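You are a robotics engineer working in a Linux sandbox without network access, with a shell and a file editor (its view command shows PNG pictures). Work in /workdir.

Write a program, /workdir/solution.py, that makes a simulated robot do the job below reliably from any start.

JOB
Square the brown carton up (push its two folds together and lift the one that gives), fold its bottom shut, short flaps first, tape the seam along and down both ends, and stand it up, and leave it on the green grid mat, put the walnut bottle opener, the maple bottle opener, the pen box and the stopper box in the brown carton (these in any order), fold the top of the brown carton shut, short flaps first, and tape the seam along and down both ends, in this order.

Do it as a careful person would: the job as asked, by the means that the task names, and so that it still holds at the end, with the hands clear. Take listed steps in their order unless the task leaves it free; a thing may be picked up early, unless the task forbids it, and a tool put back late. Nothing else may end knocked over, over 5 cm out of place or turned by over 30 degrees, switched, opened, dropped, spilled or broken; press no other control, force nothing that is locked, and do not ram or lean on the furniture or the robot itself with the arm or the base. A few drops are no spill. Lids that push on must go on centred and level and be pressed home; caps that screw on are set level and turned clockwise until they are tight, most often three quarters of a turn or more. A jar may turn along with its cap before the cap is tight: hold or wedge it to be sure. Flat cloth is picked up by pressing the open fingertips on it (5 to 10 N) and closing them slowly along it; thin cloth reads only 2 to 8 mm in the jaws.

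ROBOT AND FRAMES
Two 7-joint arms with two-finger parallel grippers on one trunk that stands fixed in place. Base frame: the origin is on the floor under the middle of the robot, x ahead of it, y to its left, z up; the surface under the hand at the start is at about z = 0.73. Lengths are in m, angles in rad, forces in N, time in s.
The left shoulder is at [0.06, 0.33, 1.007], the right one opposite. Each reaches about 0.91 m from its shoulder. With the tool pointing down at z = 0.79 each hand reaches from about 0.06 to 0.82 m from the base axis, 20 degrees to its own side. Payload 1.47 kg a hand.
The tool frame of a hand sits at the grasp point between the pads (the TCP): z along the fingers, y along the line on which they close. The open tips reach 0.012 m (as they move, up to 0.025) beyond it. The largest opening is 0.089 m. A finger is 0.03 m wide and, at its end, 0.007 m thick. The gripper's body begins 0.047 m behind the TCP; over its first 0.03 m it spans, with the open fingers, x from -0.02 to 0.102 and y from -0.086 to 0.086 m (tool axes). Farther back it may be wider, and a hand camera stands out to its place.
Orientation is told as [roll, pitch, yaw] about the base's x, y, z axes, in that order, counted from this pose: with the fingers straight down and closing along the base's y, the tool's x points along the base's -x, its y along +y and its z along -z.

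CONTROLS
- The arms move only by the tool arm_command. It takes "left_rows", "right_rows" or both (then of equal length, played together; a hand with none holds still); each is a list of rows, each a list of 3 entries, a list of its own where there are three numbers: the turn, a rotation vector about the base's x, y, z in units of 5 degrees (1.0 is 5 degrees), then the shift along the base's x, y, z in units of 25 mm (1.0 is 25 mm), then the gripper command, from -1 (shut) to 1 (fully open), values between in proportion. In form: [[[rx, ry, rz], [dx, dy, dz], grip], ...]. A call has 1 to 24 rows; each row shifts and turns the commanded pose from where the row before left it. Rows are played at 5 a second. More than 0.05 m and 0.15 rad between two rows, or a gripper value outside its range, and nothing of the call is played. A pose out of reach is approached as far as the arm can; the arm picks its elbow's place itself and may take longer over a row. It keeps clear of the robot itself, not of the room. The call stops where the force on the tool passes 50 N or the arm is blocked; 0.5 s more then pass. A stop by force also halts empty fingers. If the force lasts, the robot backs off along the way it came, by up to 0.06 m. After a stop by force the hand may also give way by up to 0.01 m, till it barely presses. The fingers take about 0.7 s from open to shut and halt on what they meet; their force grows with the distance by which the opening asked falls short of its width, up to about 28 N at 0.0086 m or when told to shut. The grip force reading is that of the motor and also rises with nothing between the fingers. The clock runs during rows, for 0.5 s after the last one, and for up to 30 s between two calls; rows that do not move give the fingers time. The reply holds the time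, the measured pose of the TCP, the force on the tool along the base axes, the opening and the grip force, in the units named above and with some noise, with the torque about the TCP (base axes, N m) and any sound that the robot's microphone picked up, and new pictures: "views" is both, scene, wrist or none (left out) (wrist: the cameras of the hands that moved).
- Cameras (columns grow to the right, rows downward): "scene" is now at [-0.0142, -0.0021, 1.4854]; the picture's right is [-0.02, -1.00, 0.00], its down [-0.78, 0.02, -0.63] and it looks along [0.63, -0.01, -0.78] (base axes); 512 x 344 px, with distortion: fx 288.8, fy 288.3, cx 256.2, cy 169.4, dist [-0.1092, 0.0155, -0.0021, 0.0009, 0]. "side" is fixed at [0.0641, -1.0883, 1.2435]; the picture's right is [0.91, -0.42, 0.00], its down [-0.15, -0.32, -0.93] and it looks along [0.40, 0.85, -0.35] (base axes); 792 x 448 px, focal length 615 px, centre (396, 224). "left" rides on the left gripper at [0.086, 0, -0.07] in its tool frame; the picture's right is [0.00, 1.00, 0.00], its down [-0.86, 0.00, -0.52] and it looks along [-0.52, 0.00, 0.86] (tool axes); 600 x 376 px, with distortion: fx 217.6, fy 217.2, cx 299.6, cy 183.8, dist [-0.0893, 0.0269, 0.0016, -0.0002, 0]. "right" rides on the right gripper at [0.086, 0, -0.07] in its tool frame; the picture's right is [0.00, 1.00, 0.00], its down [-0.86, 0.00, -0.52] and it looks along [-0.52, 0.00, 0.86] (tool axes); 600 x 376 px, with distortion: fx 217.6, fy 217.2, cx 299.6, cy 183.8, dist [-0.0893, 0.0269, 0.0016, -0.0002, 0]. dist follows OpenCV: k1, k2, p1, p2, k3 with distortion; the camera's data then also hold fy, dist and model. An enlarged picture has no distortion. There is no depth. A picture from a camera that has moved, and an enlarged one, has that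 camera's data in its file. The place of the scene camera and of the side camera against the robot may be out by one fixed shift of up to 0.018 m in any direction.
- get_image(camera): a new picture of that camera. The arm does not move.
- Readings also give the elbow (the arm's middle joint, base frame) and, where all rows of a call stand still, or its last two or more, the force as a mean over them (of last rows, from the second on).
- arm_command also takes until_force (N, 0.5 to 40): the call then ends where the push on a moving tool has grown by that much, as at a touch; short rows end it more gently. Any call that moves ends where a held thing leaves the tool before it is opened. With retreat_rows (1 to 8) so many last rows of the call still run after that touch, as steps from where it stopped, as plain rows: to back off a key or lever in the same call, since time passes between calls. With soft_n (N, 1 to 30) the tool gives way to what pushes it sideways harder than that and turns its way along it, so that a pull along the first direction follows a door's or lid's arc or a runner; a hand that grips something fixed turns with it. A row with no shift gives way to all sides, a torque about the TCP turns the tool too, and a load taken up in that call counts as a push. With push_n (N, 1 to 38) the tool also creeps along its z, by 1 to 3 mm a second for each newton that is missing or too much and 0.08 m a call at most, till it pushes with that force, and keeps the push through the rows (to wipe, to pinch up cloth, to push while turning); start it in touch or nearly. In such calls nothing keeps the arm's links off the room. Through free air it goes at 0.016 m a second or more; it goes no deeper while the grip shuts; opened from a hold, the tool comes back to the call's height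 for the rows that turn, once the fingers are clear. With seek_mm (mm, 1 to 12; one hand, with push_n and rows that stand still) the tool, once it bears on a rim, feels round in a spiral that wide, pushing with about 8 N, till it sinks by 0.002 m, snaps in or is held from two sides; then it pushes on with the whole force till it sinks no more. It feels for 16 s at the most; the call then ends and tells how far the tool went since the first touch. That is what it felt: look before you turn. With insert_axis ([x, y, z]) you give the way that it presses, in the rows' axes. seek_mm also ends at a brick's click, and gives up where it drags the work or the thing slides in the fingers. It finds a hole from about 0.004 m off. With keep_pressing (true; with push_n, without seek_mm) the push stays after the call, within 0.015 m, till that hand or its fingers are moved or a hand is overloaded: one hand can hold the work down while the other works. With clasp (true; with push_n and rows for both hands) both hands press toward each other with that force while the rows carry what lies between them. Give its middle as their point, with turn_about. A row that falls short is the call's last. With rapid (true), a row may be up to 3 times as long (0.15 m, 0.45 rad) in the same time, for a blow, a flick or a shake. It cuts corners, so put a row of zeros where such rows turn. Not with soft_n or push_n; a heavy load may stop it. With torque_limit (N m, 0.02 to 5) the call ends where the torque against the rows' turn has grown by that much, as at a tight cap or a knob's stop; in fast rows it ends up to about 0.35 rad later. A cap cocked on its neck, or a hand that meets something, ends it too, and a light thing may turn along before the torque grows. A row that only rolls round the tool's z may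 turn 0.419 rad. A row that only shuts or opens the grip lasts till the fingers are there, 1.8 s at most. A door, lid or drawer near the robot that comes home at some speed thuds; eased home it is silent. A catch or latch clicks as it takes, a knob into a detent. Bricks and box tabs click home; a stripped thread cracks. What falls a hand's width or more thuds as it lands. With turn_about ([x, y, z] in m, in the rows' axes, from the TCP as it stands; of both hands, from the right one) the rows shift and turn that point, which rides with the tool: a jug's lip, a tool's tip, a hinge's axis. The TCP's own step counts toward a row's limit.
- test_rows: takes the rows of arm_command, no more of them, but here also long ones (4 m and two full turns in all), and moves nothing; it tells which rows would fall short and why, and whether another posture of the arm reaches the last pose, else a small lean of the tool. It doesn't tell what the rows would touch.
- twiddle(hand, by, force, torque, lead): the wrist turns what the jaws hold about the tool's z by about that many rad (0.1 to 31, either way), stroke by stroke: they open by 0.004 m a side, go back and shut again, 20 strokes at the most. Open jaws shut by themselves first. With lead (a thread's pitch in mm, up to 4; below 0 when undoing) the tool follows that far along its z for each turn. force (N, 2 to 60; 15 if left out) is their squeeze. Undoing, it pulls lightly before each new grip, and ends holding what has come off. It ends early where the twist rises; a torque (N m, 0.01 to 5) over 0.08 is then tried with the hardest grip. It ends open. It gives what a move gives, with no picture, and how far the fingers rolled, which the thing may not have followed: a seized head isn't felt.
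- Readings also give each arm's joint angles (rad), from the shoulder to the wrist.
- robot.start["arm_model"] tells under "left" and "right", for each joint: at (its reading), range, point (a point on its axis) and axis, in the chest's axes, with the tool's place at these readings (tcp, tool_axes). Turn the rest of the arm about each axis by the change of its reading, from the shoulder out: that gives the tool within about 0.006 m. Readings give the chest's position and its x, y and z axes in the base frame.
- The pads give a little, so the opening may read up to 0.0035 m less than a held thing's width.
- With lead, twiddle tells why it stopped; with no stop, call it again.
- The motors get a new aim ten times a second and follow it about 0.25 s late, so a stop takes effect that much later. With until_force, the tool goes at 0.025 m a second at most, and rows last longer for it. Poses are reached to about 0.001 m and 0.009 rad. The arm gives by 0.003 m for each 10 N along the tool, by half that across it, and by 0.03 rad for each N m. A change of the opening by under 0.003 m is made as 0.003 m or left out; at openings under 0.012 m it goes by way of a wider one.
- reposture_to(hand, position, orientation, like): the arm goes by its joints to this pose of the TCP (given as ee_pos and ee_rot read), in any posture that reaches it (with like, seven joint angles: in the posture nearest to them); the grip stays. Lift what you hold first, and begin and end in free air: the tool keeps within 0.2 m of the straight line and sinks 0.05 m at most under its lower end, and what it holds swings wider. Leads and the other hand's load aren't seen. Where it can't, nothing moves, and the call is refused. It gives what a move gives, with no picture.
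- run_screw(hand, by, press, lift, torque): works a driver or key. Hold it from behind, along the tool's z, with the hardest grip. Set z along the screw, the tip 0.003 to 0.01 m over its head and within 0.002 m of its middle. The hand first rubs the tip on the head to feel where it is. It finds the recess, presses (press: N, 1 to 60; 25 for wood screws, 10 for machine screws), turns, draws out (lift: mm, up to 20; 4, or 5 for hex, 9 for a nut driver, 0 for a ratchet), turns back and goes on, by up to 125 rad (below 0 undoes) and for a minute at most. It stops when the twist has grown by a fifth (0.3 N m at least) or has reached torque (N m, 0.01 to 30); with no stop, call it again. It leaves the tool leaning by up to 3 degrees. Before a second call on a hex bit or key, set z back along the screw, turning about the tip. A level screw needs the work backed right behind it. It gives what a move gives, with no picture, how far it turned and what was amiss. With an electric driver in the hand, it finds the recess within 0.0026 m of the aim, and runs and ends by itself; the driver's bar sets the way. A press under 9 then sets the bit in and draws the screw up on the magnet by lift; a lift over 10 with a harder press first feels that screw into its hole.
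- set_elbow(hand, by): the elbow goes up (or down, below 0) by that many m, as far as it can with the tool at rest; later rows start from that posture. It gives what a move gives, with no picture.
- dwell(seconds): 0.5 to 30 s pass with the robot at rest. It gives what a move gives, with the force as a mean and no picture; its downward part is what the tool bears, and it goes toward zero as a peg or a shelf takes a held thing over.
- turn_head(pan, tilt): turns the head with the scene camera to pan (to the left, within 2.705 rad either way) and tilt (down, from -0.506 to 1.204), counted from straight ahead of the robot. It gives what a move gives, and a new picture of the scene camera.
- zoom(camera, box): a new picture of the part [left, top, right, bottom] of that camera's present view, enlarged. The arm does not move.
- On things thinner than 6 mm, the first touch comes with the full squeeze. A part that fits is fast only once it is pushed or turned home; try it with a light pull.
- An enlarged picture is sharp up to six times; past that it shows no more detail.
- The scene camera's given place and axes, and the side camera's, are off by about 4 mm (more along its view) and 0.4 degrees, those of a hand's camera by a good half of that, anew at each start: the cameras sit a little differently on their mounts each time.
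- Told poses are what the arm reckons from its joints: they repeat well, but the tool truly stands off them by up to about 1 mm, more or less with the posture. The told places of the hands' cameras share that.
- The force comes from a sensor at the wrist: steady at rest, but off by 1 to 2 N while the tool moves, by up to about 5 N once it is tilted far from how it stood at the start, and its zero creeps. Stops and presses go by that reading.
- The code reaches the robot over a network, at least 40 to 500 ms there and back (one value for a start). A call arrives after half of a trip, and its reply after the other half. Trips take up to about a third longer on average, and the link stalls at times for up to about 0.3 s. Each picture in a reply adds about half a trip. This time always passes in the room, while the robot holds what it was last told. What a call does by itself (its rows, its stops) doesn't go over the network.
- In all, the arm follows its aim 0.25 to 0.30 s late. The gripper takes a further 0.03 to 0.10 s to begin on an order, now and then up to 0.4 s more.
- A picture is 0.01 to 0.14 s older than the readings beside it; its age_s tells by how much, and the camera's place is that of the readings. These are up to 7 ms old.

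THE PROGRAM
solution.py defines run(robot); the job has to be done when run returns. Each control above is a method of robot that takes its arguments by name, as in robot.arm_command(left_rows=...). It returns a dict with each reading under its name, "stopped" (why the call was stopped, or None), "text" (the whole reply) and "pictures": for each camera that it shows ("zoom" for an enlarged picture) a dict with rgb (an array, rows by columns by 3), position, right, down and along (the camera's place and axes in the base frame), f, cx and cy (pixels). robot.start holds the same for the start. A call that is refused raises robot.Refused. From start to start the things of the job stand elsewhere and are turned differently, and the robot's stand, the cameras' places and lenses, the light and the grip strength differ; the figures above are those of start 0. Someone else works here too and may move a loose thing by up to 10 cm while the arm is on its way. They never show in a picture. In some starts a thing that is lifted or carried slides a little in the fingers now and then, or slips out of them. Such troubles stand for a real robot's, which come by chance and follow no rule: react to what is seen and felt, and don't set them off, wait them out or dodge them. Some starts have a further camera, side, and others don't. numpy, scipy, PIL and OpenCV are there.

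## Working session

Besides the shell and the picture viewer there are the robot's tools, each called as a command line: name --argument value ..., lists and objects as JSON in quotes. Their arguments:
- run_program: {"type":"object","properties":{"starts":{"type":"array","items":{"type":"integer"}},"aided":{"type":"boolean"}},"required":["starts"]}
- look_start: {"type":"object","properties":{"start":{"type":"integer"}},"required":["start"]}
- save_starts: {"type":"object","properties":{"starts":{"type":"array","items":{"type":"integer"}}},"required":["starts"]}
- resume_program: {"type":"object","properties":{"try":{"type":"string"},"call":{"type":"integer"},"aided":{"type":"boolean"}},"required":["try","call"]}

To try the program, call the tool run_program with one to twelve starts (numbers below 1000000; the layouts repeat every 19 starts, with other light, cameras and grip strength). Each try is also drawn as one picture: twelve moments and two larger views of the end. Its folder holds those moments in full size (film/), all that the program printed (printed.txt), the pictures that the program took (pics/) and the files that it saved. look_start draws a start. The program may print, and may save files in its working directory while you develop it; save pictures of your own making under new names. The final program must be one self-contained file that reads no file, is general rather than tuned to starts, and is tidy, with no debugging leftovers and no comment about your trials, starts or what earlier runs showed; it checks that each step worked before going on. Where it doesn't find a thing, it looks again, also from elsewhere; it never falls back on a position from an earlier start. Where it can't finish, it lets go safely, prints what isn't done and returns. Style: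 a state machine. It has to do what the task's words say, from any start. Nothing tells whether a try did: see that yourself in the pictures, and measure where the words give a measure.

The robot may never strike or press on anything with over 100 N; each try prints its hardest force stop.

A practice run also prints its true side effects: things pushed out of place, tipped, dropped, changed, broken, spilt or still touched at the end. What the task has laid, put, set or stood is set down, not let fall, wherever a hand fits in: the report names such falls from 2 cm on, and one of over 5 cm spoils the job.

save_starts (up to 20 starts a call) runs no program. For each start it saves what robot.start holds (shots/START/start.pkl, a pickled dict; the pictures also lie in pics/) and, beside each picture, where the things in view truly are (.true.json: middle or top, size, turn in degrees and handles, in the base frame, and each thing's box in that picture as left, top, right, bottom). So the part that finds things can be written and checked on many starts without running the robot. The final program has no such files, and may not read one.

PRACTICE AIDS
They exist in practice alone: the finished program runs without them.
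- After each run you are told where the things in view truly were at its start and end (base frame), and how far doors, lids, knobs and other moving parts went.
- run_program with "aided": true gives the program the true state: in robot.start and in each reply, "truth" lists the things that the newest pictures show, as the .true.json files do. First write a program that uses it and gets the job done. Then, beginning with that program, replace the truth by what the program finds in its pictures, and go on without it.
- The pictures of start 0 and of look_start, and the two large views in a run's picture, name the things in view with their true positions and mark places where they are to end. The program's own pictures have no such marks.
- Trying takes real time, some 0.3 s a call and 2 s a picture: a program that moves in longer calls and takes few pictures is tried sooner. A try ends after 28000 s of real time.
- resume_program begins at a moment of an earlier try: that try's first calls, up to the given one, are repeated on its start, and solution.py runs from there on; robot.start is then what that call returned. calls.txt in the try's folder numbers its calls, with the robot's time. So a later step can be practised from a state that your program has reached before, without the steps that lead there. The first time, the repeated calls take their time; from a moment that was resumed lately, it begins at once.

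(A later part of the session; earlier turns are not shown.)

```bash
cd /workdir; cat src/d_job.py | head -420
```

```text
# ---------------------------------------------------------------- the job

STEPS = ('square the carton', 'fold and tape its bottom', 'stand it up on the mat',
         *(f'put the {name} in' for name in GOODS), 'fold and tape its top', 'leave the tape gun in its place')

# The state that takes over after trouble in a state; any other state is tried again.
FALLBACK = {
    'survey': 'review_mat',
    **dict.fromkeys(('make_room', 'square', 'upend', 'overfold'), 'review'),
    **dict.fromkeys(('short_flaps', 'straighten', 'long_flaps', 'shut', 'check_tape', 'turn_over', 'shift_carton',
                     'seek_good'), 'review_carton'),
    **dict.fromkeys(('first_end', 'seam', 'last_end', 'down_end'), 'leave_seam'),
    **dict.fromkeys(('take_gun', 'flip_gun', 'lift_gun', 'put_gun'), 'review_gun'),
    **dict.fromkeys(('pick', 'fetch', 'stow', 'retrieve'), 'review_goods'),
}
MOST_VISITS = 12


class Job:
    """The state machine: each state is a method that returns the name of the next one."""

    def __init__(self, robot):
        self.robot = robot
        self.arms = Arms(robot)
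        self.eyes = Eyes(robot, self.arms)
        self.visits = Counter()
        self.done = set()
        self.mat = self.box = self.work = None
        self.upright = self.barred = self.holding_flaps = False
        # The gun: where it lies and belongs; the hand's lean on it, and its pose as planned with and as first seen.
        self.gun = self.gun_home = self.hold = self.first_seen = None
        self.lean = UPRIGHT
        # Taping: each hand's force in free air, the height at which the roller presses, and where the seam ends.
        self.free = {}
        self.ride = self.far = None
        # The goods still to pack and their places; a free spot within easy reach; how the present one is held.
        self.waiting, self.goods = list(GOODS), {}
        self.spot = self.choice = self.held = None
        # The carton's inside as it looked before the present good, and where in there that good has fallen.
        self.contents = self.fallen = None

    def stage(self, state):
        return state, self.upright, len(self.waiting)

    def step(self, state):
        self.visits[self.stage(state)] += 1
        if self.visits[self.stage(state)] > MOST_VISITS:
            return 'give_up'
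        try:
            return getattr(self, state)()
        except (Trouble, self.robot.Refused) as trouble:
            print(f'{state}: {trouble}')
            return FALLBACK.get(state, state)

    # -- after trouble

    def back_off(self, *hands):
        """Lowers what the hands hold till it stands, opens them a little, draws them back and parks them."""
        arms = self.arms
        for hand in hands:
            arms.sync(hand)
            if arms.loads.pop(hand, None):
                arms.shift(hand, (TABLE - arms.point[hand][2]) * EZ, step=0.005, touch=4)
        arms.move(**{hand: [Aim(width=min(arms.width(hand) + 0.02, WIDEST), rows=4)] for hand in hands})
        back = {hand: arms.point[hand] - 0.04 * arms.axes[hand][:, 2] for hand in hands if arms.point[hand][2] < 1.04}
        if back:
            with suppress(Trouble, self.robot.Refused):
                arms.move(step=0.02, **{hand: [Aim(point), Aim(vec(*point[:2], max(1.04, point[2])))] for hand, point in back.items()})
        arms.park(*hands)

    def review_mat(self):
        for hand in HANDS[::-1]:
            self.arms.swing_to(hand, LOOKOUT[hand], HAND_DOWN, POSTURE['lookout'][hand])
        return 'survey'

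    def review(self):
        """Sees how far the carton has been opened and stood up."""
        self.back_off(*HANDS)
        self.box = self.eyes.any_carton(self.mat)
        if self.box.point[2] > TABLE:
            return 'overfold'
        return 'upend' if self.box.shear > 35 else 'make_room'

    def review_carton(self):
        """Sees where the carton stands and how far its flaps are folded."""
        self.back_off(*HANDS)
        self.holding_flaps = False
        self.box, flaps = self.eyes.standing_carton(self.box, OPEN, SHORTS_IN, HALF_SHUT, SHUT, camera='any')
        if abs(self.box.shear - 90) > 8 and max(flaps) < 25 and not self.upright:
            return 'overfold'
        if apart(self.box, self.work) > 0.03:
            return 'shift_carton'
        if self.upright and self.waiting:
            return 'seek_good'
        if min(flaps) > 75:
            return 'check_tape'
        if min(flaps) > 22:
            return 'shut'
        return 'straighten' if self.barred else 'short_flaps'

    def review_gun(self):
        if 'right' in self.arms.loads and not self.gun.flipped:
            return 'put_gun'
        self.back_off('right')
        self.gun = self.eyes.gun(self.gun_home, (0.25, 0.3), 'scene' if self.holding_flaps else 'any')
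        return 'take_gun'

    def review_goods(self):
        if 'left' not in self.arms.loads:
            return 'review_carton'
        self.arms.go('left', Aim(vec(*self.arms.point['left'][:2], self.hub()[2])), step=0.02)
        return 'fetch'

    def give_up(self):
        """Sets down what the hands hold and takes them away."""
        last = [move for hand, move in zip(HANDS, (self.fetch, self.put_gun)) if hand in self.arms.loads]
        for move in (*last, lambda: self.back_off(*HANDS)):
            with suppress(Trouble, self.robot.Refused):
                move()
        print('Not done:', '; '.join(step for step in STEPS if step not in self.done))
        return 'stop'

    # -- looking round

    def see_carton(self, *expected):
        """Finds the standing carton anew; it has to be square, at the work place, and its upper flaps about as expected."""
        box, flaps = self.eyes.standing_carton(self.box, *expected)
        self.box = Place(*box.point, box.yaw)
        if abs(box.shear - 90) > 8 or np.abs(flaps - np.array(expected)).min(axis=0).max() > 25:
            raise Trouble('the carton is not folded as it should be')
        if apart(box, self.work) > 0.035:
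            raise Trouble('the carton is not at the work place')
        return self.box

    def find_good(self, name):
        return self.eyes.good(name, Place(*self.mat.at(0.04, 0.38, 0), 0), (0.28, 0.33), 'any')

    def survey(self):
        """Sees the mat with each hand's camera from both sides, which trues the cameras."""
        arms, eyes = self.arms, self.eyes
        lane = {'left': 0.05, 'right': -0.3}
        arms.move(**{hand: [Aim(vec(0.45, lane[hand], 1.03), HAND_DOWN, WIDEST)] for hand in HANDS})
        views = [eyes.glance(hand) for hand in HANDS]
        for hand in HANDS:
            arms.swing_to(hand, vec(0.62, lane[hand], 1.03), tool(-EZ, EX), POSTURE['park'][hand])
            views.append(eyes.glance(hand))
        arms.park(*HANDS)
        eyes.face_table()
        self.mat = eyes.calibrate(views)
        return 'find_things'

    def find_things(self):
        self.goods = {name: self.find_good(name) for name in GOODS}
        self.gun = self.gun_home = self.eyes.gun(Place(*self.mat.at(0, -0.35, 0), 0), (0.2, 0.16), 'any')
        self.box = Place(*self.mat.at(0, 0.075, 0), 0, FLAT_SHEAR)
        return 'make_room'

    def obstacles(self):
        shapes = [good_shape(name, place) for name, place in self.goods.items()] + [gun_shape(self.gun_home)]
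        return np.vstack([footprint(shape) for shape in shapes])

    def goods_edge(self):
        """The y of the goods' rightmost corner."""
        return min(good_shape(name, place)[0][:, 1].min() for name, place in self.goods.items())

    def work_place(self, slack, z):
        """Where both hands reach the carton best, at most some way before the middle of the mat, and clear of the goods."""
        x, y, _ = self.mat.point
        return Place(np.clip(0.55, x - slack, x + 0.04),
                     np.clip(-0.15, y - 0.04, min(y + 0.09, self.goods_edge() - 0.145)), z, WORK_YAW)

    # -- squaring

    def make_room(self):
        """Slides the flat carton till there is room for the fingers at both of its folds."""
        arms, mat, obstacles = self.arms, self.mat.point, self.obstacles()
        flat = self.box = self.eyes.lying_carton(self.box, 'any')
        centre = flat.at(0, -0.075, 0)

        def moved(x, y, yaw):
            return Place(*(centre + vec(x, y, 0)), flat.yaw + yaw)

        def room(place):
            away = FLAT[1] / 2 + 0.023
            gaps = [clearance(Place(*place.at(0, side * away, 0), place.yaw), (0.1, 0.03), obstacles) for side in (1, -1)]
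            return min(*gaps, arms.spare_reach('left', Aim(place.at(0, away, 0.17), HAND_DOWN)))

        def depth(place):
            return prism(place, rectangle(*FLAT), 0, 0)[:, 0].max()

        def merit(slide):
            place = moved(*slide)
            swept = min(clearance(moved(*(share * slide)), FLAT, obstacles) for share in (0.25, 0.5, 0.75, 1))
            if swept < least or depth(place) > deepest or place.point[0] < mat[0] - 0.09:
                return -1
            return min(room(place), 0.016) - 0.04 * np.linalg.norm(slide[:2]) - 0.0001 * abs(slide[2]) - 0.00005 * abs(place.yaw)

        now = moved(0, 0, 0)
        if room(now) > 0.005:
            return 'square'
        least, deepest = min(0.005, clearance(now, FLAT, obstacles)), max(depth(now), mat[0] + 0.14)
        goal = moved(*max(vec(*product(np.arange(-0.1, 0.045, 0.01), np.arange(-0.08, 0.085, 0.01), range(-16, 17, 4))), key=merit))
        if room(goal) < room(now) + 0.003:
            if room(now) > 0:
                return 'square'
            raise Trouble('there is no room at the folds of the flat carton')
        top = (2 * BOARD + tip_reach(0.08)) * EZ
        arms.go('right', Aim(centre + 0.2 * EZ, tool(-EZ, flat.ex), 0.08), Aim(centre + top + 0.03 * EZ))
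        arms.go('right', Aim(centre + top + 0.004 * EZ), step=0.015, rest=3)
        arms.press('right', -EZ, 8, arms.force('right'), 2500, 0.015)
        arms.go('right', Aim(arms.point['right'] + goal.point - centre, tool(-EZ, goal.ex)), step=0.005, swing=0.03)
        arms.shift('right', 0.15 * EZ)
        arms.park('right')
        return 'make_room'

    def square(self):
        """Pushes the folds together with the sides of the fingers till the carton gives, and opens it past square."""
        arms, mat, flat = self.arms, self.mat.point, self.box
        corner = flat.at(0, -0.11, 0)
        fold = {'left': flat.at(0, 0.11, 0), 'right': corner + 0.15 * (sin(flat.shear) * EZ - cos(flat.shear) * flat.ey)}
        out = {hand: SIDE[hand] * flat.ey for hand in HANDS}
        beside = {hand: vec(*fold[hand][:2], max(TABLE, fold[hand][2] - 0.012)) + 0.021 * out[hand] for hand in HANDS}
        for hand in HANDS:
            arms.swing_to(hand, beside[hand] + 0.17 * EZ, tool(-EZ, out[hand]), POSTURE['fold'][hand])
        if apart(flat, self.eyes.lying_carton(flat, 'left')) > 0.012:
            raise Trouble('the flat carton has been moved')
        arms.move(**{hand: [Aim(beside[hand] + 0.08 * EZ, width=0.05)] for hand in HANDS})
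        arms.approach(**{hand: [Aim(beside[hand] + 0.025 * EZ)] for hand in HANDS})
        arms.shift('left', -0.003 * out['left'])
        if not arms.shift('right', -0.026 * out['right'], step=0.001, touch=4):
            raise Trouble('the folds were not where they were seen')
        arms.shift('right', -0.005 * out['right'], rest=2)

        contact = vec(-0.015, 0, 0.018)
        axes = dict(arms.axes)
        offset = {hand: arms.point[hand] + axes[hand] @ contact - fold[hand] for hand in HANDS}
        left_end = min(self.goods_edge() - 0.065, max(0.0, mat[1] + 0.11))
        stage = vec(np.clip(0.57 + 0.4 * left_end, mat[0] - 0.08, mat[0] + 0.09), left_end - 0.22, TABLE)

        def hold(opened, raised, lean, carried):
            """Both hands at the folds, with the carton opened and its front wall raised about their corner."""
            yaw = turn(EZ, -flat.yaw * carried)
            along, pivot = yaw @ flat.ey, corner + (stage - corner) * carried
            left = pivot + yaw @ offset['left'] + 0.22 * (cos(raised) * along + sin(raised) * EZ)
            right = pivot + yaw @ offset['right'] + 0.15 * (sin(opened - raised) * EZ - cos(opened - raised) * along)
            left_axes, right_axes = turn(np.cross(EZ, along), lean) @ yaw @ axes['left'], yaw @ axes['right']
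            return Aim(left - left_axes @ contact, left_axes), Aim(right - right_axes @ contact, right_axes)

        def through(*keys):
            for begin, end in zip(vec(*keys), vec(*keys)[1:]):
                count = int(np.abs((end - begin) * [1, 1, 1, 40]).max() / 2.5) + 1
                left, right = zip(*(hold(*key) for key in np.linspace(begin, end, count + 1)[1:]))
                arms.move(left=left, right=right)
            return np.linalg.norm(arms.force('left'))

        # The carton gives most readily while its folds are about level; if it holds out, they are rocked.
        shut, level = (flat.shear, 0, 0, 0), (52, 22, 0, 0)
        if through(shut, level) > 16 and through(level, (58, 18, 0, 0), (58, 30, 0, 0), level) > 16:
            through(level, shut)
            raise Trouble('the carton did not give')
        through(level, (65, 36, 8, 0.5), (90, 45, 10, 1), (115, 52, 10, 1), (105, 42, 14, 1), (98, 25, 22, 1), (95, 8, 24, 1))
        arms.shift('right', -0.06 * EY, step=0.004)
        arms.shift('left', 0.025 * EY, step=0.003)
        arms.move(left=[Aim(arms.point['left'] + vec(0, 0.03, 0.12)), Aim(arms.point['left'] + vec(-0.05, 0.12, 0.25))],
                  right=[Aim(arms.point['right'] + vec(0, -0.03, 0.08)), Aim(arms.point['right'] + vec(0, -0.1, 0.15))])
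        arms.park('right')
        self.box = Place(stage[0], stage[1] + 0.11, TABLE, 0, 60)
        return 'upend'

    def upend(self):
        """Takes the lying carton by its upper bottom flap and stands it on its top flaps."""
        arms = self.arms
        box = self.eyes.lying_carton(self.box)
        if box.shear < 35:
            raise Trouble('the carton has not stayed open')
        hinge = box.at(-HALF_HIGH, 0.04 - HALF_WIDE * cos(box.shear), 0.15 * sin(box.shear) + 0.005)

        def pitched(degrees):
            return box.axes @ turn(EY, degrees) @ turn(EZ, -45) @ tool(EX, -EY)

        flap = hinge + box.axes @ vec(-0.064, 0, 0.003)
        raised = hinge + box.axes @ turn(EY, 25) @ vec(-0.064, 0, 0)
        ahead = pitched(25)[:, 2]
        arms.swing_to('left', vec(0.52, flap[1] + 0.03, 1.02), pitched(25), POSTURE['upend'])
        arms.go('left', Aim(flap - 0.07 * ahead + 0.07 * EZ, width=0.08), Aim(flap - 0.06 * ahead), Aim(flap), step=0.02)
        arms.go('left', *(Aim(flap + (raised - flap) * k, width=0.08 * (1 - k), rows=2) for k in (0.25, 0.5, 0.75, 1)),
                rest=4)
        x = 0.06 + max(self.mat.point[0] - 0.085, min(box.point[0], 0.55)) - box.point[0]
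        y = 0.07 - HALF_WIDE * cos(box.shear)
        arms.go('left', Aim(raised + 0.02 * box.ex + 0.07 * EZ, pitched(45)), Aim(box.at(x - 0.02, y, 0.27), pitched(80)),
                Aim(box.at(x + 0.005, y, 0.27), pitched(100)), step=0.01, swing=0.05)
        arms.go('left', Aim(box.at(x + 0.005, y, 0.249)), Aim(box.at(x, y, 0.239), pitched(90)), step=0.005, swing=0.05)
        arms.go('left', Aim(width=0.04, rows=4), Aim(box.at(x, y + 0.05, 0.30)), Aim(box.at(x - 0.05, y + 0.25, 0.33)), step=0.025)
        centre = box.at(x - HALF_WIDE * sin(box.shear), y - 0.04, ON_FLAPS - TABLE)
        self.box = Place(*centre, box.yaw, box.shear)
        return 'overfold'

    def overfold(self):
        """Bends the upright creases past square, so that they stay so, and sets the carton at the work place."""
        arms = self.arms
        box, _ = self.eyes.standing_carton(self.box, OPEN)

        def hold(place, lift):
            axes = turn(EZ, place.shear - 90) @ leaning(place.ex, -place.ex, 15)
            return {hand: Aim(place.at(0, SIDE[hand] * HALF_LONG, 0.101 + lift), axes) for hand in HANDS}

        for hand, aim in hold(box, 0.085).items():
            arms.swing_to(hand, aim.point, aim.axes, POSTURE['pinch'][hand])
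        arms.move(step=0.02, **{hand: [Aim(width=0.05, rows=2), aim, Aim(width=0, rows=5)] for hand, aim in hold(box, 0).items()})
        work = self.work_place(0.06, box.point[2])
        near = box.point - 0.02 * EX
        keys = [hold(box, 0.01)] + [hold(Place(*near, box.yaw, shear), 0.01) for shear in (140, 90)]
        keys += [hold(Place(*(near + (work.point - near) * k), box.yaw + (work.yaw - box.yaw) * k), 0.01)
                 for k in np.linspace(0.2, 1, 5)]
        arms.move(step=0.015, swing=0.06, **{hand: [key[hand] for key in keys] for hand in HANDS})
        arms.move(step=0.005, **{hand: [aim, Aim(width=0.04, rows=4)] for hand, aim in hold(work, 0).items()})
        arms.move(step=0.02, **{hand: [aim] for hand, aim in hold(work, 0.06).items()})
        self.box = self.work = work
        return 'short_flaps'

    # -- flaps

    def short_flaps(self):
        """Folds both short flaps against each other; the right hand's open fingers end holding both down."""
        arms = self.arms
        box = self.see_carton(OPEN, SHORTS_IN)
        self.done.add('square the carton')

        def on_flap(side, x, angle, radius, gap):
            """A point over the outer face of a short flap."""
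            gap += BOARD / 2
            return box.at(x, side * (HALF_LONG - radius * sin(angle) + gap * cos(angle)),
                          HALF_HIGH - 0.004 + radius * cos(angle) + gap * sin(angle))

        def left(angle, radius=0.0, gap=0.0):
            lean = np.interp(angle, [40, 90], [20, 38])
            axes = leaning(box.ey, box.ey, lean)
            tip = on_flap(1, 0.018, angle, radius + np.interp(angle, [0, 55], [0.06, 0.041]), gap + FINGER_HALF * abs(cos(angle + lean)))
            return Aim(tip - tip_reach(0) * axes[:, 2], axes, 0)

        def right(angle, radius=0.0, gap=0.0):
            tip = on_flap(-1, 0.018, angle, radius + np.interp(angle, [0, 55, 90], [0.065, 0.056, 0.067]), gap)
            return Aim(tip + WIDEST / 2 * box.ey + tip_reach(WIDEST) * EZ, tool(-EZ, box.ex), WIDEST)

        arms.wind('left', Aim(box.at(0.018, HALF_LONG + 0.06, 0.19), left(0).axes, 0))
        arms.wind('right', right(0, 0.082, 0.015))
        arms.move(left=[left(0, 0.042, 0.02)], right=[right(0, 0.047, 0.015)])
        arms.move(left=[left(0, 0, 0.015)], right=[right(0, 0, 0.015)], step=0.02)
        both = np.linspace(0, 55, 12)
        if arms.move(left=[left(a) for a in both], right=[right(a) for a in both], touch=12):
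            self.barred = True
            raise Trouble('the short flaps are barred')
        arms.go('left', *(left(a) for a in np.linspace(60, 96, 8)))
        arms.go('right', *(right(a) for a in np.linspace(60, 93, 8)), rest=2)
        arms.go('left', Aim(arms.point['left'] + 0.02 * EZ + 0.01 * box.ey), Aim(box.at(0.0, HALF_LONG + 0.06, 0.15)), step=0.02)
        return 'long_flaps'

    def straighten(self):
        """Bends each long flap back a little, since one that leans in bars the way of the short ones."""
        arms, box = self.arms, self.box
        self.barred = False

        def pinch(side, angle, lift=0.0, width=None):
            roll = turn(box.ey, -side * angle)
            return Aim(box.at(side * HALF_WIDE, 0, HALF_HIGH) + roll @ ((FLAP + lift) * EZ), roll @ tool(-EZ, -box.ey), width)

        above = pinch(1, 0, 0.07)
        arms.swing_to('right', above.point, above.axes, POSTURE['fold']['right'])
        for side in (1, -1):
            arms.go('right', pinch(side, 0, 0.07, 0.05), pinch(side, 0), Aim(width=0, rows=5), pinch(side, -16), pinch(side, -3),
                    Aim(width=0.05, rows=4), pinch(side, 0, 0.07), step=0.02, swing=0.05)
        return 'review_carton'

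    def crease(self, hand, angle, back=0.0, lift=0.0, width=None):
        """A hand at the end of a long flap: the left hand takes the near one, the right hand the far one."""
        side, box = SIDE[hand], self.box
        roll = turn(box.ey, side * angle)
        axes = roll @ leaning(side * box.ey, side * box.ey, 57)
        point = box.at(-side * HALF_WIDE, side * 0.106, HALF_HIGH) + roll @ (0.064 * EZ)
        return Aim(point - back * axes[:, 2] + lift * EZ, axes, width)

    def long_flaps(self):
        """Creases each long flap with a pinch, so that it stays leaning in over the short ones."""
        arms, box = self.arms, self.box
        for hand in HANDS:
            if hand == 'right':
                arms.go(hand, Aim(arms.point[hand] + 0.11 * EZ), self.crease(hand, 18, 0.0, 0.06, 0.07), step=0.03)
            arms.go(hand, self.crease(hand, 18, 0.015, 0.05, 0.07), self.crease(hand, 18), Aim(width=0, rows=5), step=0.02)
            arms.go(hand, *(self.crease(hand, angle) for angle in np.linspace(22, 68, 11)))
        arms.move(**{hand: [self.crease(hand, angle) for angle in np.linspace(63, 42, 5)] for hand in HANDS})
        arms.move(step=0.02, **{hand: [Aim(width=0.03, rows=3), self.crease(hand, 42, 0.08)] for hand in HANDS})
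        arms.move(**{hand: [Aim(box.at(0, SIDE[hand] * 0.24, 0.2), leaning(box.ex, SIDE[hand] * box.ey, 20))] for hand in HANDS})
        return 'shut'

    def shut(self):
        """Presses both long flaps flat with the left hand's fingers astride the seam, and holds them so."""
        arms = self.arms
        box = self.see_carton(HALF_SHUT, SHUT)
        axes = leaning(-box.ey, box.ey, 40)

        def astride(angle, lift=0.0):
            width = min(WIDEST, 2 * (HALF_WIDE - 0.057 * sin(angle) + BOARD / 2 * cos(angle)))
            tips = box.at(0, 0.075, HALF_HIGH + 0.057 * cos(angle) + BOARD / 2 * sin(angle) + lift)
            return Aim(tips - axes @ vec(-0.015, 0, tip_reach(width)), axes, width)

        arms.go('left', Aim(box.at(0, 0.2, 0.2), axes, WIDEST), astride(36, 0.04), rest=2)
        self.free['left'] = arms.force('left')
        arms.go('left', astride(36), *(astride(angle) for angle in np.linspace(40, 90, 13)), astride(90, -0.007), step=0.015, rest=2)
        self.press_flaps()
        self.holding_flaps = True
        return 'take_gun'

    def press_flaps(self):
        self.arms.press('left', -EZ, 17, self.free['left'], 1800, 0.015)

    # -- tape

    def gun_grasp(self, gun, lift=0.0, tip=0.0, width=None):
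```

View /workdir/runs/075_start140/film.png

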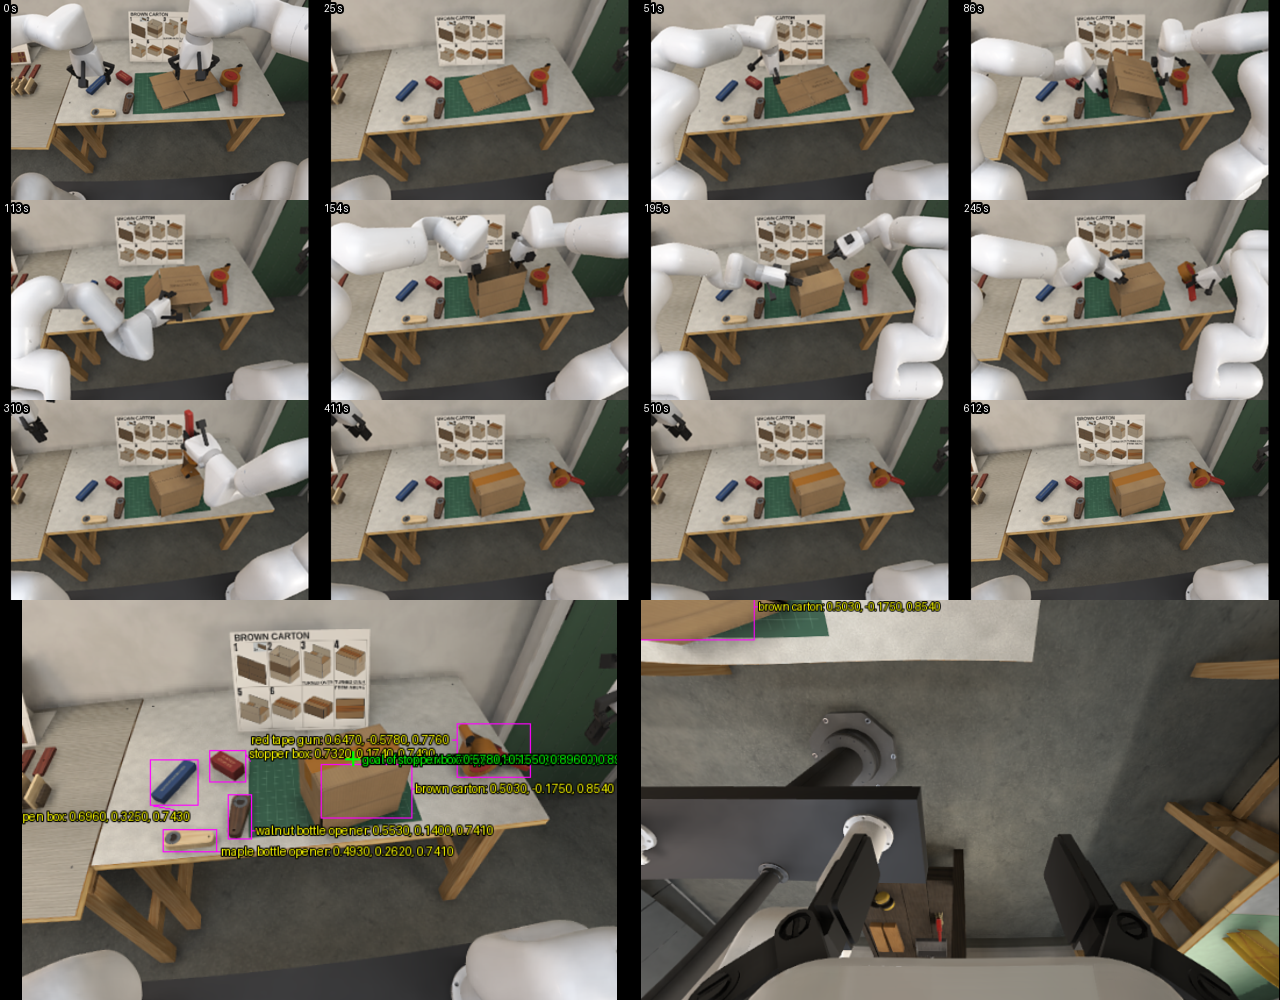

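```bash
cd /workdir && sed -n 420,900p src/d_job.py
```

```text
    def gun_grasp(self, gun, lift=0.0, tip=0.0, width=None):
        """The right hand at the handle of the gun, which may be lifted, or tipped onto its right rim."""
        grip = gun_grip(gun, *self.lean)
        rim, tipped = gun.at(0, -0.055, -GUN_HEIGHT), turn(gun.ex, tip)
        point = rim + tipped @ (grip.point - rim) - lift * grip.axes[:, 2]
        return self.arms.reachable('right', Aim(point, tipped @ grip.axes, width))

    def least_lean(self, gun):
        """The pitch and roll of the most upright grip on the gun that the arm reaches and that is clear of the carton."""
        def cost(lean):
            return np.hypot(lean[0], 2 * lean[1]) + 8000 * max(0, 0.008 - self.room_at_carton(gun_grip(gun, *lean)))

        for lean in sorted(product(range(-20, 31, 10), range(-30, 31, 10)), key=cost):
            if self.arms.spare_reach('right', gun_grip(gun, *lean)) > 0.02:
                return lean
        raise Trouble('the tape gun is out of reach')

    def gun_ready(self):
        """The pose beside the carton in which the wrist is already bent back, and its joint angles."""
        joints = vec(*POSTURE['tape'])
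        joints[0] += self.box.point[1] + 0.2
        return Aim(*self.arms.chain['right'].forward(joints)[:2]), joints

    def roller(self, along, over, tilt):
        """The right hand's pose that puts the roller at a place in the seam's plane, with the handle leaning ahead."""
        box = self.box
        gun = turn(-box.ex, tilt) @ np.column_stack([-EZ, -box.ey, -box.ex])
        return Aim(box.at(0, along, TOP + over) + gun @ (self.hold.point - GUN_ROLLER), gun @ self.hold.axes)

    def roller_place(self):
        """Where the roller is, in the numbers that roller() takes."""
        point, axes = self.arms.pose('right')
        gun = self.box.axes.T @ axes @ self.hold.axes.T
        _, along, height = self.box.local(point) - gun @ (self.hold.point - GUN_ROLLER)
        return along, height - TOP, np.arctan2(-gun[1, 0], -gun[2, 0]) / DEG

    def see_hold(self):
        """Takes account of how the gun has shifted in the fingers, unless that is too much to tape with."""
        _, _, deeper, pitch, _ = self.eyes.gun_in_hand() - self.first_seen
        if abs(pitch) > 6.5 or abs(deeper) > 0.008:
            raise Trouble('the tape gun has turned in the fingers')
        trust = pitch ** 2 / (pitch ** 2 + 2 ** 2)
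        self.hold = Aim(GUN_GRASP + trust * deeper * EZ, turn(EY, trust * pitch) @ GUN_HOLD)

    def find_gun_below(self, gun):
        grip = gun_grip(gun, *self.lean)
        view = Aim(grip.point + grip.axes @ vec(-0.04, 0, -0.147), grip.axes, WIDEST)
        self.arms.go('right', self.arms.reachable('right', view), step=0.03)
        return self.eyes.gun(gun, camera='right')

    def take_gun(self):
        arms = self.arms
        self.lean = self.least_lean(self.gun)
        above = self.gun_grasp(self.gun, 0.16)
        arms.go('right', Aim(vec(min(above.point[0] - 0.05, 0.6), min(above.point[1], self.box.point[1] - 0.28), 1.05)))
        arms.swing_to('right', above.point, above.axes, POSTURE['gun'])
        gun = self.find_gun_below(self.gun)
        self.lean = self.least_lean(gun)
        if gun_moved(gun, self.gun) and not gun_moved(self.gun, self.gun_home) and self.lean == UPRIGHT:
            self.gun_home = gun
        self.gun = gun
        arms.go('right', self.gun_grasp(gun, 0.12, width=0.05), self.gun_grasp(gun, 0.06), step=0.02)
        arms.approach(right=[self.gun_grasp(gun)])
        self.done.discard(STEPS[-1])
        arms.grasp('right', GUN, 0.018, 0.03)
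        if gun.flipped:
            return 'flip_gun'
        if not self.holding_flaps or self.lean != UPRIGHT or gun_moved(gun, self.gun_home):
            arms.go('right', self.gun_grasp(gun, 0.02), step=0.005)
            arms.go('right', self.gun_grasp(gun, 0.16), step=0.02)
            return 'put_gun'
        self.first_seen = self.eyes.gun_in_hand()
        return 'lift_gun'

    def flip_gun(self):
        """Turns the gun end over end. It is held by its tail, where its weight makes it swing in the fingers."""
        arms, gun = self.arms, self.gun
        tail = vec(0.4, self.gun_home.point[1], TABLE + GUN_HEIGHT + 0.004)

        def arc(end, ahead, degrees):
            """Where the tail is when it is raised about the nose."""
            return end + 0.28 * ((1 - cos(degrees)) * ahead + sin(degrees) * EZ)

        start = arms.point['right']
        arms.go('right', *(Aim(arc(start, gun.ex, degrees)) for degrees in (15, 30, 45, 60)), Aim(start + 0.33 * EZ), step=0.015)
        arms.swing_to('right', tail + vec(0.06, 0, 0.33), tool(-EZ, EX), POSTURE['park']['right'])
        arms.go('right', Aim(axes=leaning(EX, EX, 50), rows=12), Aim(rows=3), Aim(axes=leaning(EX, -EX, 30), rows=16))
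        arms.go('right', *(Aim(arc(tail, EX, degrees)) for degrees in (60, 45, 30, 15, 3)), step=0.012)
        arms.go('right', Aim(tail - 0.005 * EZ), step=0.003, touch=5)
        arms.release('right', 0.05)
        return 'review_gun'

    def lift_gun(self):
        """The gun's weight twists it in the fingers most while it is level, so it is tipped on the table and carried so."""
        arms, gun = self.arms, self.gun
        ready, joints = self.gun_ready()
        arms.go('right', *(self.gun_grasp(gun, 0, share * TIPPED) for share in (0.25, 0.5, 0.75, 1)),
                self.gun_grasp(gun, 0.02, TIPPED), step=0.005, swing=0.06)
        keys = np.linspace((*self.gun_grasp(gun, 0.1, TIPPED).point, gun.yaw - 180, gun.yaw - 90),
                           (*(ready.point + vec(0, 0.06, 0.02)), -115, -170), 5)
        arms.go('right', *(Aim(key[:3], leaning(*(turn(EZ, yaw) @ EX for yaw in key[3:]), TIPPED)) for key in keys),
                step=0.015, swing=0.08)
        arms.swing_to('right', ready.point, ready.axes, joints)
        self.see_hold()
        return 'first_end'

    def first_end(self):
        """Sticks the tape to the right end wall and rolls it up that wall and onto the seam."""
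        arms, box = self.arms, self.box
        wall = -END - ROLLER_RADIUS
        arms.go('right', self.roller(wall - 0.08, 0, -40), self.roller(wall - 0.03, -0.03, -40), step=0.03)
        self.see_hold()
        self.press_flaps()
        arms.go('right', self.roller(wall - 0.008, -TAIL, -40), step=0.01, rest=3)
        free = arms.force('right')
        along = wall - 0.008 + arms.press('right', box.ey, 5.2, free, 900, 0.03)
        edge = along - 0.006
        arms.heard('rip')
        for over, tilt in ((-0.032, -37), (-0.02, -33), (-0.008, -28)):
            arms.go('right', self.roller(along, over, tilt), step=0.004, rest=2)
            along += arms.press('right', box.ey, 5.2, free, 900, 0.008)
        arms.go('right', self.roller(along - 0.001, -0.002, -25), self.roller(edge + 0.0025, 0.009, -20),
                self.roller(edge + 0.005, 0.018, -10), self.roller(edge + 0.03, 0.018, 10), step=0.005, swing=0.1, rest=3)
        if not arms.heard('rip'):
            raise Trouble('the tape did not stick to the end wall')
        self.free['right'] = arms.force('right')
        ride = 0.018 - arms.press('right', -EZ, 5.5, self.free['right'], 3000, 0.016)
        longer = (self.roller_place()[1] - ROLLER_RADIUS) / cos(10)
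        self.hold = Aim(self.hold.point - longer * EX, self.hold.axes)
        self.ride, self.far = ride - longer * cos(10), edge + longer * sin(40) - 2 * wall
        arms.go('right', self.roller(-0.04, self.ride, 10), step=0.005)
        return 'seam'

    def seam(self):
        """The left hand makes way, and the roller goes along the seam, kept pressing."""
        arms, box = self.arms, self.box
        self.holding_flaps = False
        arms.shift('left', 0.025 * EZ, step=0.005)
        arms.go('left', Aim(box.at(0, 0.25, 0.17)), Aim(box.at(0, 0.35, 0.3), width=0.045))
        arms.swing_to('left', ASIDE, leaning(-box.ey, box.ey, 10), POSTURE['aside'])
        for leg in np.split(np.linspace((-0.04, 10), (self.far - 0.022, 65), 16)[1:], 3):
            arms.go('right', *(self.roller(along, self.ride - 0.002 * sin(tilt) ** 2, tilt) for along, tilt in leg), step=0.009, rest=2)
            self.ride -= arms.press('right', -EZ, 5.2, self.free['right'], 1500, 0.01)
        return 'last_end'

    def last_end(self):
        """The left hand holds the carton down by its middle, since the roller is about to push it sideways."""
        arms, box = self.arms, self.box
        back = unit(box.ey - box.ex)
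        axes = leaning(-back, back, 17)
        tips = box.at(0, 0, TOP) - axes @ vec(-FINGER_HALF, 0, tip_reach(0.045))
        arms.go('left', Aim(box.at(0, 0.2, 0.31), axes), Aim(box.at(0, 0.07, 0.21)), Aim(tips + 0.05 * EZ), Aim(tips + 0.004 * EZ), rest=3)
        arms.press('left', -EZ, 13, arms.force('left'), 1500, 0.028)
        return 'down_end'

    def down_end(self):
        """Rolls the tape over the edge and down the left end wall, and tips the gun till its blade cuts."""
        arms, box, far = self.arms, self.box, self.far
        arms.go('right', self.roller(far - 0.012, self.ride - 0.002, 66), self.roller(far - 0.004, 0.004, 67),
                self.roller(far - 0.001, -0.003, 68), self.roller(far - 0.001, -0.01, 70), step=0.003, rest=3)
        wall = far - 0.001 - arms.press('right', -box.ey, 5.2, self.free['right'], 900, 0.016)
        sag = -0.01 - self.roller_place()[1]
        arms.go('right', self.roller(wall, sag - TAIL, 70), step=0.005, rest=2)
        arms.heard('snap')
        for tilt in (50, 41, 37, 32, 27):
            arms.go('right', self.roller(wall + max(0.0015, 0.0273 * sin(66 - tilt) - 0.012), sag - TAIL, tilt), swing=0.06, rest=2)
            if arms.heard('snap'):
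                return 'leave_seam'
        raise Trouble('no cut was heard')

    def leave_seam(self):
        """Takes the gun off the carton, then the left hand unless it holds the flaps, and the gun back the way it came."""
        arms, box = self.arms, self.box
        along, over, tilt = self.roller_place()
        if over < 0.025:
            along += np.sign(along) * np.interp(abs(along), [HALF_LONG - 0.01, END], [0, 0.025])
            tilt = 60 if along > 0.1 else tilt
            arms.go('right', self.roller(along, over + 0.004, tilt), step=0.01)
        if not self.holding_flaps and arms.point['left'][2] < box.point[2] + 0.2:
            arms.shift('left', 0.03 * EZ, step=0.01)
            arms.go('left', Aim(box.at(0, 0.07, 0.21)), Aim(box.at(0, 0.2, 0.31)), Aim(ASIDE))
        way_back = [key for key in ((0.05, 0.07, 40), (-0.1, 0.07, 0), (-0.24, 0.04, -30)) if key[0] < along]
        arms.go('right', self.roller(along, max(over, 0.03), tilt), *(self.roller(*key) for key in way_back), self.gun_ready()[0])
        return 'put_gun' if 'right' in arms.loads else 'review_gun'

    def put_gun(self):
        arms, home = self.arms, self.gun_home
        tip = TIPPED if self.lean == UPRIGHT else 0
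        above = self.gun_grasp(home, 0.18, tip)
        arms.swing_to('right', above.point, above.axes, POSTURE['tipped'])
        arms.go('right', self.gun_grasp(home, 0.03, tip), step=0.02)
        arms.go('right', *(self.gun_grasp(home, 0.006, share * tip) for share in (1, 0.75, 0.5, 0.25, 0)), step=0.008, swing=0.08, rest=2)
        arms.go('right', self.gun_grasp(home, -0.002), step=0.003, touch=7)
        arms.release('right', 0.05)
        arms.go('right', self.gun_grasp(home, 0.07), step=0.02)
        self.gun = self.find_gun_below(home)
        if self.holding_flaps or gun_moved(self.gun, home):
            return 'take_gun'
        self.done.add(STEPS[-1])
        arms.go('right', self.gun_grasp(home, 0.25))
        return 'check_tape'

    def check_tape(self):
        """Looks at the seam and at both end walls; where tape is missing, another strip is laid."""
        arms = self.arms
        box = self.see_carton(SHUT)
        shares = []
        for hand in HANDS:
            out = SIDE[hand] * box.ey
            arms.swing_to(hand, box.at(0, SIDE[hand] * 0.19, 0.15), leaning(out, out - 0.5 * box.ex, 28), POSTURE['fold'][hand])
            arms.go(hand, Aim(width=WIDEST))
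            shares += self.eyes.tape_shares(box, hand)
        arms.move(**{hand: [Aim(box.at(0, SIDE[hand] * 0.27, 0.19))] for hand in HANDS})
        if min(shares) < 0.8:
            print('the tape does not cover the seam and both ends')
            arms.park(*HANDS)
            return 'shut'
        self.done.add('fold and tape its ' + ('top' if self.upright else 'bottom'))
        return 'finish' if self.upright else 'turn_over'

    # -- standing the carton up

    def clasp(self, place, roll, gap):
        """Both hands' fingertips at the end walls of the carton, which is rolled about its length."""
        aims, rolled = {}, turn(place.ey, roll)
        for hand, level in zip(HANDS, (110, 40)):
            pitch = np.interp(roll, [0, level, 180], [22, 0, -54])
            out = SIDE[hand] * place.ey
            axes = rolled @ tool(-cos(pitch) * out - sin(pitch) * EZ, EZ)
            away = END + FINGER_HALF * abs(sin(pitch)) + gap
            over = -0.01 + np.sign(pitch) * FINGER_HALF * (1 - cos(pitch))
            aims[hand] = Aim(place.point + away * out + over * rolled[:, 2] - tip_reach(0.06) * axes[:, 2], axes, 0.06)
        return aims

    def carry(self, box, keys):
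        """Clasps the carton, carries it through some places and rolls, sets it down at the last and lets go."""
        arms = self.arms

        def both(*poses):
            aims = [self.clasp(*pose) for pose in poses]
            return {hand: [aim[hand] for aim in aims] for hand in HANDS}

        for hand, aim in self.clasp(box, 0, 0.06).items():
            arms.swing_to(hand, aim.point + 0.1 * EZ, aim.axes, POSTURE['clasp'][hand])
        arms.move(step=0.025, rest=2, **both((box, 0, 0.05), (box, 0, 0.008)))
        free = {hand: arms.force(hand) for hand in HANDS}
        for gap in np.arange(-0.002, -0.016, -0.002):
            arms.move(step=0.004, rest=2, **both((box, 0, gap)))
            if min(SIDE[hand] * box.ey @ (arms.force(hand) - free[hand]) for hand in HANDS) > 7:
                break
        else:
            raise Trouble('the carton was not between the hands')
        goal, roll = keys[-1]
        keys = [(Place(*box.at(0, 0, 0.025), box.yaw), 0), *keys[:-1], (Place(*goal.at(0, 0, 0.03), goal.yaw), roll)]
        arms.move(step=0.015, swing=0.1, **both(*((*key, gap) for key in keys)))
        arms.move(step=0.005, **both((Place(*goal.at(0, 0, 0.001), goal.yaw), roll, gap)))
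        arms.move(step=0.003, **both((goal, roll, 0.01)))
        arms.move(**{hand: [Aim(aim.point + 0.02 * EZ), Aim(aim.point + 0.22 * EZ)] for hand, aim in self.clasp(goal, roll, 0.04).items()})
        self.box = self.work = goal

    def turn_over(self):
        work = self.work_place(0.042, TABLE + HALF_HIGH + 0.002)
        air = Place(work.point[0] - 0.03, work.point[1], 0.92, work.yaw)
        self.carry(self.see_carton(SHUT), [(air, roll) for roll in range(10, 181, 10)] + [(work, 180)])
        self.upright = True
        self.arms.park(*HANDS)
        self.see_carton(OPEN)
        self.done.add('stand it up on the mat')
        return 'seek_good'

    def shift_carton(self):
        """Brings a carton that has been moved back to the work place."""
        self.carry(self.box, [(self.work, 0)])
        return 'review_carton'

    # -- filling

    def grip_on(self, name, place, way, pitch, roll):
        """The left hand's pose round a good, with its camera toward one of the good's ends."""
        good = GOODS[name]
        _, wide, high = good.size
        ahead = way * place.ex
        axes = turn(ahead, roll) @ leaning(ahead, -ahead, pitch)
        lowest = max(0.003, high - 0.02 - 0.03 * sin(pitch) - wide * abs(sin(roll)))
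        level = lowest + FINGER_HALF * sin(pitch) + (wide / 2 + 0.007) * abs(sin(roll))
        tips = vec(*place.point[:2], TABLE + level) + good.offset * ahead
        return Aim(tips - tip_reach(wide) * axes[:, 2], axes, wide + 0.022)

    def room_at_carton(self, aim):
        """The gap between the standing carton and a hand in a pose."""
        half = aim.width / 2 + 0.0415
        corners = vec(*([x, y, -0.06] for x in (-0.02, 0.02) for y in (-half, half)),
                      [0.102, 0.025, -0.07], [0.102, -0.025, -0.07], [-0.0625, 0, -0.115], [0, 0.052, -0.12], [0, -0.052, -0.12])
        seen = np.abs(self.box.local(aim.point + corners @ aim.axes.T)[:, :2]) - (HALF_WIDE, HALF_LONG)
        return seen.max(axis=1).min() - 0.005

    def best_grip(self, name, place, pitches, rolls):
        """The way, pitch and roll of the plainest grip that the arm reaches, or None."""
        back = unit((self.arms.chain['left'].points[1] - place.point) * (1, 1, 0))

        def merit(choice):
            aim = self.grip_on(name, place, *choice)
            if self.arms.spare_reach('left', aim) < 0.005 or choice[0] * place.ex @ back > cos(35):
                return -np.inf
            return (1000 * min(self.room_at_carton(aim), 0.012) + 100 * min(self.arms.spare_reach('left', aim), 0.04)
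                    - 0.5 * abs(choice[2]) - 0.1 * choice[1] - choice[0] * place.ex @ back)

        choice = max(product((1, -1), pitches, rolls), key=merit)
        return None if merit(choice) == -np.inf else choice

    def pick(self):
        arms, name = self.arms, self.waiting[0]
        place = self.goods[name]
        choice = self.best_grip(name, place, [GOODS[name].pitch], (0, 7, -7))
        direct = choice is not None and (place is self.spot or self.room_at_carton(self.grip_on(name, place, *choice)) > 0)
        if not direct:
            choice = self.best_grip(name, place, (15, 25, 35, 45), (0, 7, -7, 14, -14))
        if choice is None:
            raise Trouble(f'the {name} is out of reach')
        grip = self.grip_on(name, place, *choice)
        arms.swing_to('left', self.over(grip), grip.axes, POSTURE['fill'])
        arms.go('left', Aim(grip.point - 0.12 * grip.axes[:, 2], width=grip.width))
        seen = self.eyes.good(name, place, camera='left')
        self.goods[name] = Place(*seen.point, place.yaw + (seen.yaw - place.yaw + 90) % 180 - 90)
        if apart(seen, place) > 0.02:
            arms.go('left', Aim(self.over(grip)))
            return 'pick'
        place = self.goods[name]
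        grip = self.grip_on(name, place, *choice)
        arms.go('left', Aim(grip.point - 0.06 * grip.axes[:, 2], grip.axes), step=0.02)
        arms.approach(left=[grip])
        arms.grasp('left', name, 0.017, 0.052)
        self.held = grip.axes.T @ (vec(*place.point[:2], TABLE) - grip.point)
        self.spot = self.spot or place
        self.choice = choice
        arms.go('left', Aim(grip.point + 0.03 * EZ - 0.01 * grip.axes[:, 2]), Aim(self.over(grip)), step=0.025)
        return 'stow' if direct and not self.on_edge() else 'fetch'

    def on_edge(self):
        """Whether the fingers hold a flat good by its faces."""
        return self.arms.width('left') < 0.031

    def over(self, grip):
        """A point in free air over a grip."""
        back = unit((self.arms.chain['left'].points[1] - grip.point) * (1, 1, 0))
        return grip.point - 0.1 * grip.axes[:, 2] + 0.11 * EZ + 0.04 * back

    def hub(self):
        """A point in free air beside the carton."""
        return vec(self.box.point[0] - 0.03, self.box.point[1] + 0.33, 0.98)

    def set_down(self, point, slack):
        """Lowers the good to a point, and lets go where it touches unless that is too far above."""
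        arms = self.arms
        for touch in (2.5, 4):
            arms.go('left', Aim(rows=2))
            arms.go('left', Aim(point - 0.008 * EZ), step=0.003, touch=touch)
            if arms.point['left'][2] - point[2] < 0.008:
                break
        if arms.point['left'][2] - point[2] > slack:
            raise Trouble(f'the {self.waiting[0]} met something on its way down')
        arms.release('left', arms.width('left') + 0.009)

    def fetch(self):
        """Lays a good where the first one lay, within easy reach. One that is on edge is tilted, so that it lies down."""
        arms, name = self.arms, self.waiting[0]
        way, pitch, _ = self.choice
        place = Place(*self.spot.point, self.spot.yaw + (0 if way * self.spot.ex @ vec(0.9, -0.4, 0) > 0 else 180))
        level, *tilted = (self.grip_on(name, place, way, pitch, roll) for roll in (0, 45, -45))
        grip = max(tilted, key=self.room_at_carton) if self.on_edge() else level
        arms.swing_to('left', self.over(level), level.axes, POSTURE['fill'])
        arms.go('left', Aim(grip.point + 0.08 * EZ), Aim(grip.point + 0.04 * EZ, grip.axes), step=0.025)
        self.set_down(grip.point, 0.05)
        arms.go('left', Aim(grip.point - 0.06 * grip.axes[:, 2]), Aim(self.over(level), level.axes), step=0.025)
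        self.goods[name] = self.spot = place
        return 'pick' if apart(self.box, self.work) < 0.03 else 'review_carton'

    def in_carton(self, pitch, roll=0.0, yaw=0.0):
        """The left hand's axes in the carton, where it fits with its camera toward the right end."""
        return turn(EZ, yaw) @ turn(self.box.ey, roll) @ leaning(-self.box.ey, self.box.ey, pitch)

    def to_hub(self):
        self.arms.swing_to('left', self.hub(), self.in_carton(30), POSTURE['fill'])
        return self.see_carton(OPEN)

    def look_in(self):
        self.arms.go('left', Aim(self.box.at(0, 0.03, 0.205), self.in_carton(30), WIDEST, rows=4))
        return self.eyes.contents(self.box)

    @contextmanager
    def reaching_in(self, goal, pitch):
        """Takes the left hand down between the flaps to a pose, and out again whatever happens there."""
        arms, box = self.arms, self.box
        along = min(0.02, box.local(goal.point)[1])
        way_in = [Aim(box.at(0, along, 0.205), self.in_carton(30), goal.width),
                  Aim(box.at(0, along, 0.105), self.in_carton(max(17, pitch))), Aim(goal.point, goal.axes)]
        arms.go('left', way_in[0], rest=2)
        try:
            if arms.go('left', *way_in[1:], step=0.008, swing=0.04, touch=5):
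                raise Trouble('the left hand met something on its way into the carton')
            yield
        finally:
            way_out = [aim for aim in way_in[:0:-1] if aim.point[2] > arms.point['left'][2]]
            arms.go('left', *way_out, Aim(way_in[0].point, way_in[0].axes), step=0.015, swing=0.06)

    def seek_good(self):
        """Looks for the present good: in the carton, where it may have fallen, and then on the table."""
        name = self.waiting[0]
        self.to_hub()
        contents = self.look_in()
        self.fallen = None if self.contents is None else newcomer(self.contents, contents)
        if self.fallen and self.visits[self.stage('retrieve')] < 3:
            return 'retrieve'
        if self.fallen:
            print(f'the {self.waiting.pop(0)} stays in the carton as it fell')
            return self.go_on(contents)
        self.go_on(contents)
        self.arms.park('left')
        self.goods[name] = self.find_good(name)
        return 'pick'

    def go_on(self, contents):
        self.contents = contents
        self.arms.go('left', Aim(self.hub()))
        if self.waiting:
            return 'pick'
        self.arms.park('left')
        return 'short_flaps'

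    def stow(self):
        """Lays the good in its berth: the stopper box on the floor at one end, the others on each other at the other."""
        name, box = self.waiting[0], self.to_hub()
        good = GOODS[name]
        under = sum(other.size[2] for key, other in GOODS.items()
                    if key not in self.waiting and other.berth[1] * good.berth[1] > 0)
        level = -HALF_HIGH + 1.5 * BOARD + under + good.size[1] / 2 * abs(sin(good.roll))
        berth = self.in_carton(good.pitch, good.roll, BERTH_YAW)
        down = box.at(*good.berth, level) - berth @ self.held
        with self.reaching_in(Aim(down + 0.03 * EZ, berth), good.pitch):
            self.set_down(down, 0.02)
            self.arms.shift('left', -0.012 * berth[:, 2], step=0.015)
        contents = self.look_in()
        if not newcomer(self.contents, contents):
            raise Trouble(f'the {name} is not to be seen in the carton')
        self.done.add(f'put the {self.waiting.pop(0)} in')
        return self.go_on(contents)

    def retrieve(self):
        """Takes out a good that has fallen into the carton, so that it can be laid in. Its height is felt for."""
        arms, name, box, fallen = self.arms, self.waiting[0], self.box, self.fallen
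        x, y, _ = fallen.point + (np.clip(fallen.point[1], -0.04, 0.04) - fallen.point[1]) * fallen.ey
        pitch, yaw = np.interp(y, [-0.03, 0.04], [25, 0]), np.clip(fallen.yaw, -30, 30)
        axes = min((self.in_carton(pitch, roll, yaw) for roll in range(-20, 21)), key=lambda axes: abs(x - 0.09 * axes[:, 2] @ box.ex))
        with self.reaching_in(Aim(box.at(x, y, 0.06) - tip_reach(0) * axes[:, 2], axes, 0), pitch):
            if not arms.shift('left', -0.1 * EZ, step=0.005, touch=3):
                raise Trouble(f'the {name} was not felt')
            top = arms.point['left']
            arms.go('left', Aim(top + 0.012 * EZ), Aim(width=0.051, rows=5))
            arms.go('left', Aim(top - 0.02 * EZ), step=0.004, touch=6)
            arms.grasp('left', name, 0.017, 0.05)
        self.choice = 1, pitch, 0
        arms.go('left', Aim(self.hub()))
        return 'fetch'

    def finish(self):
        self.arms.park(*HANDS)
        print('The job is done.')
        return 'stop'


def run(robot):
    job, state = Job(robot), 'survey'
    while state != 'stop':
        state = job.step(state)
```

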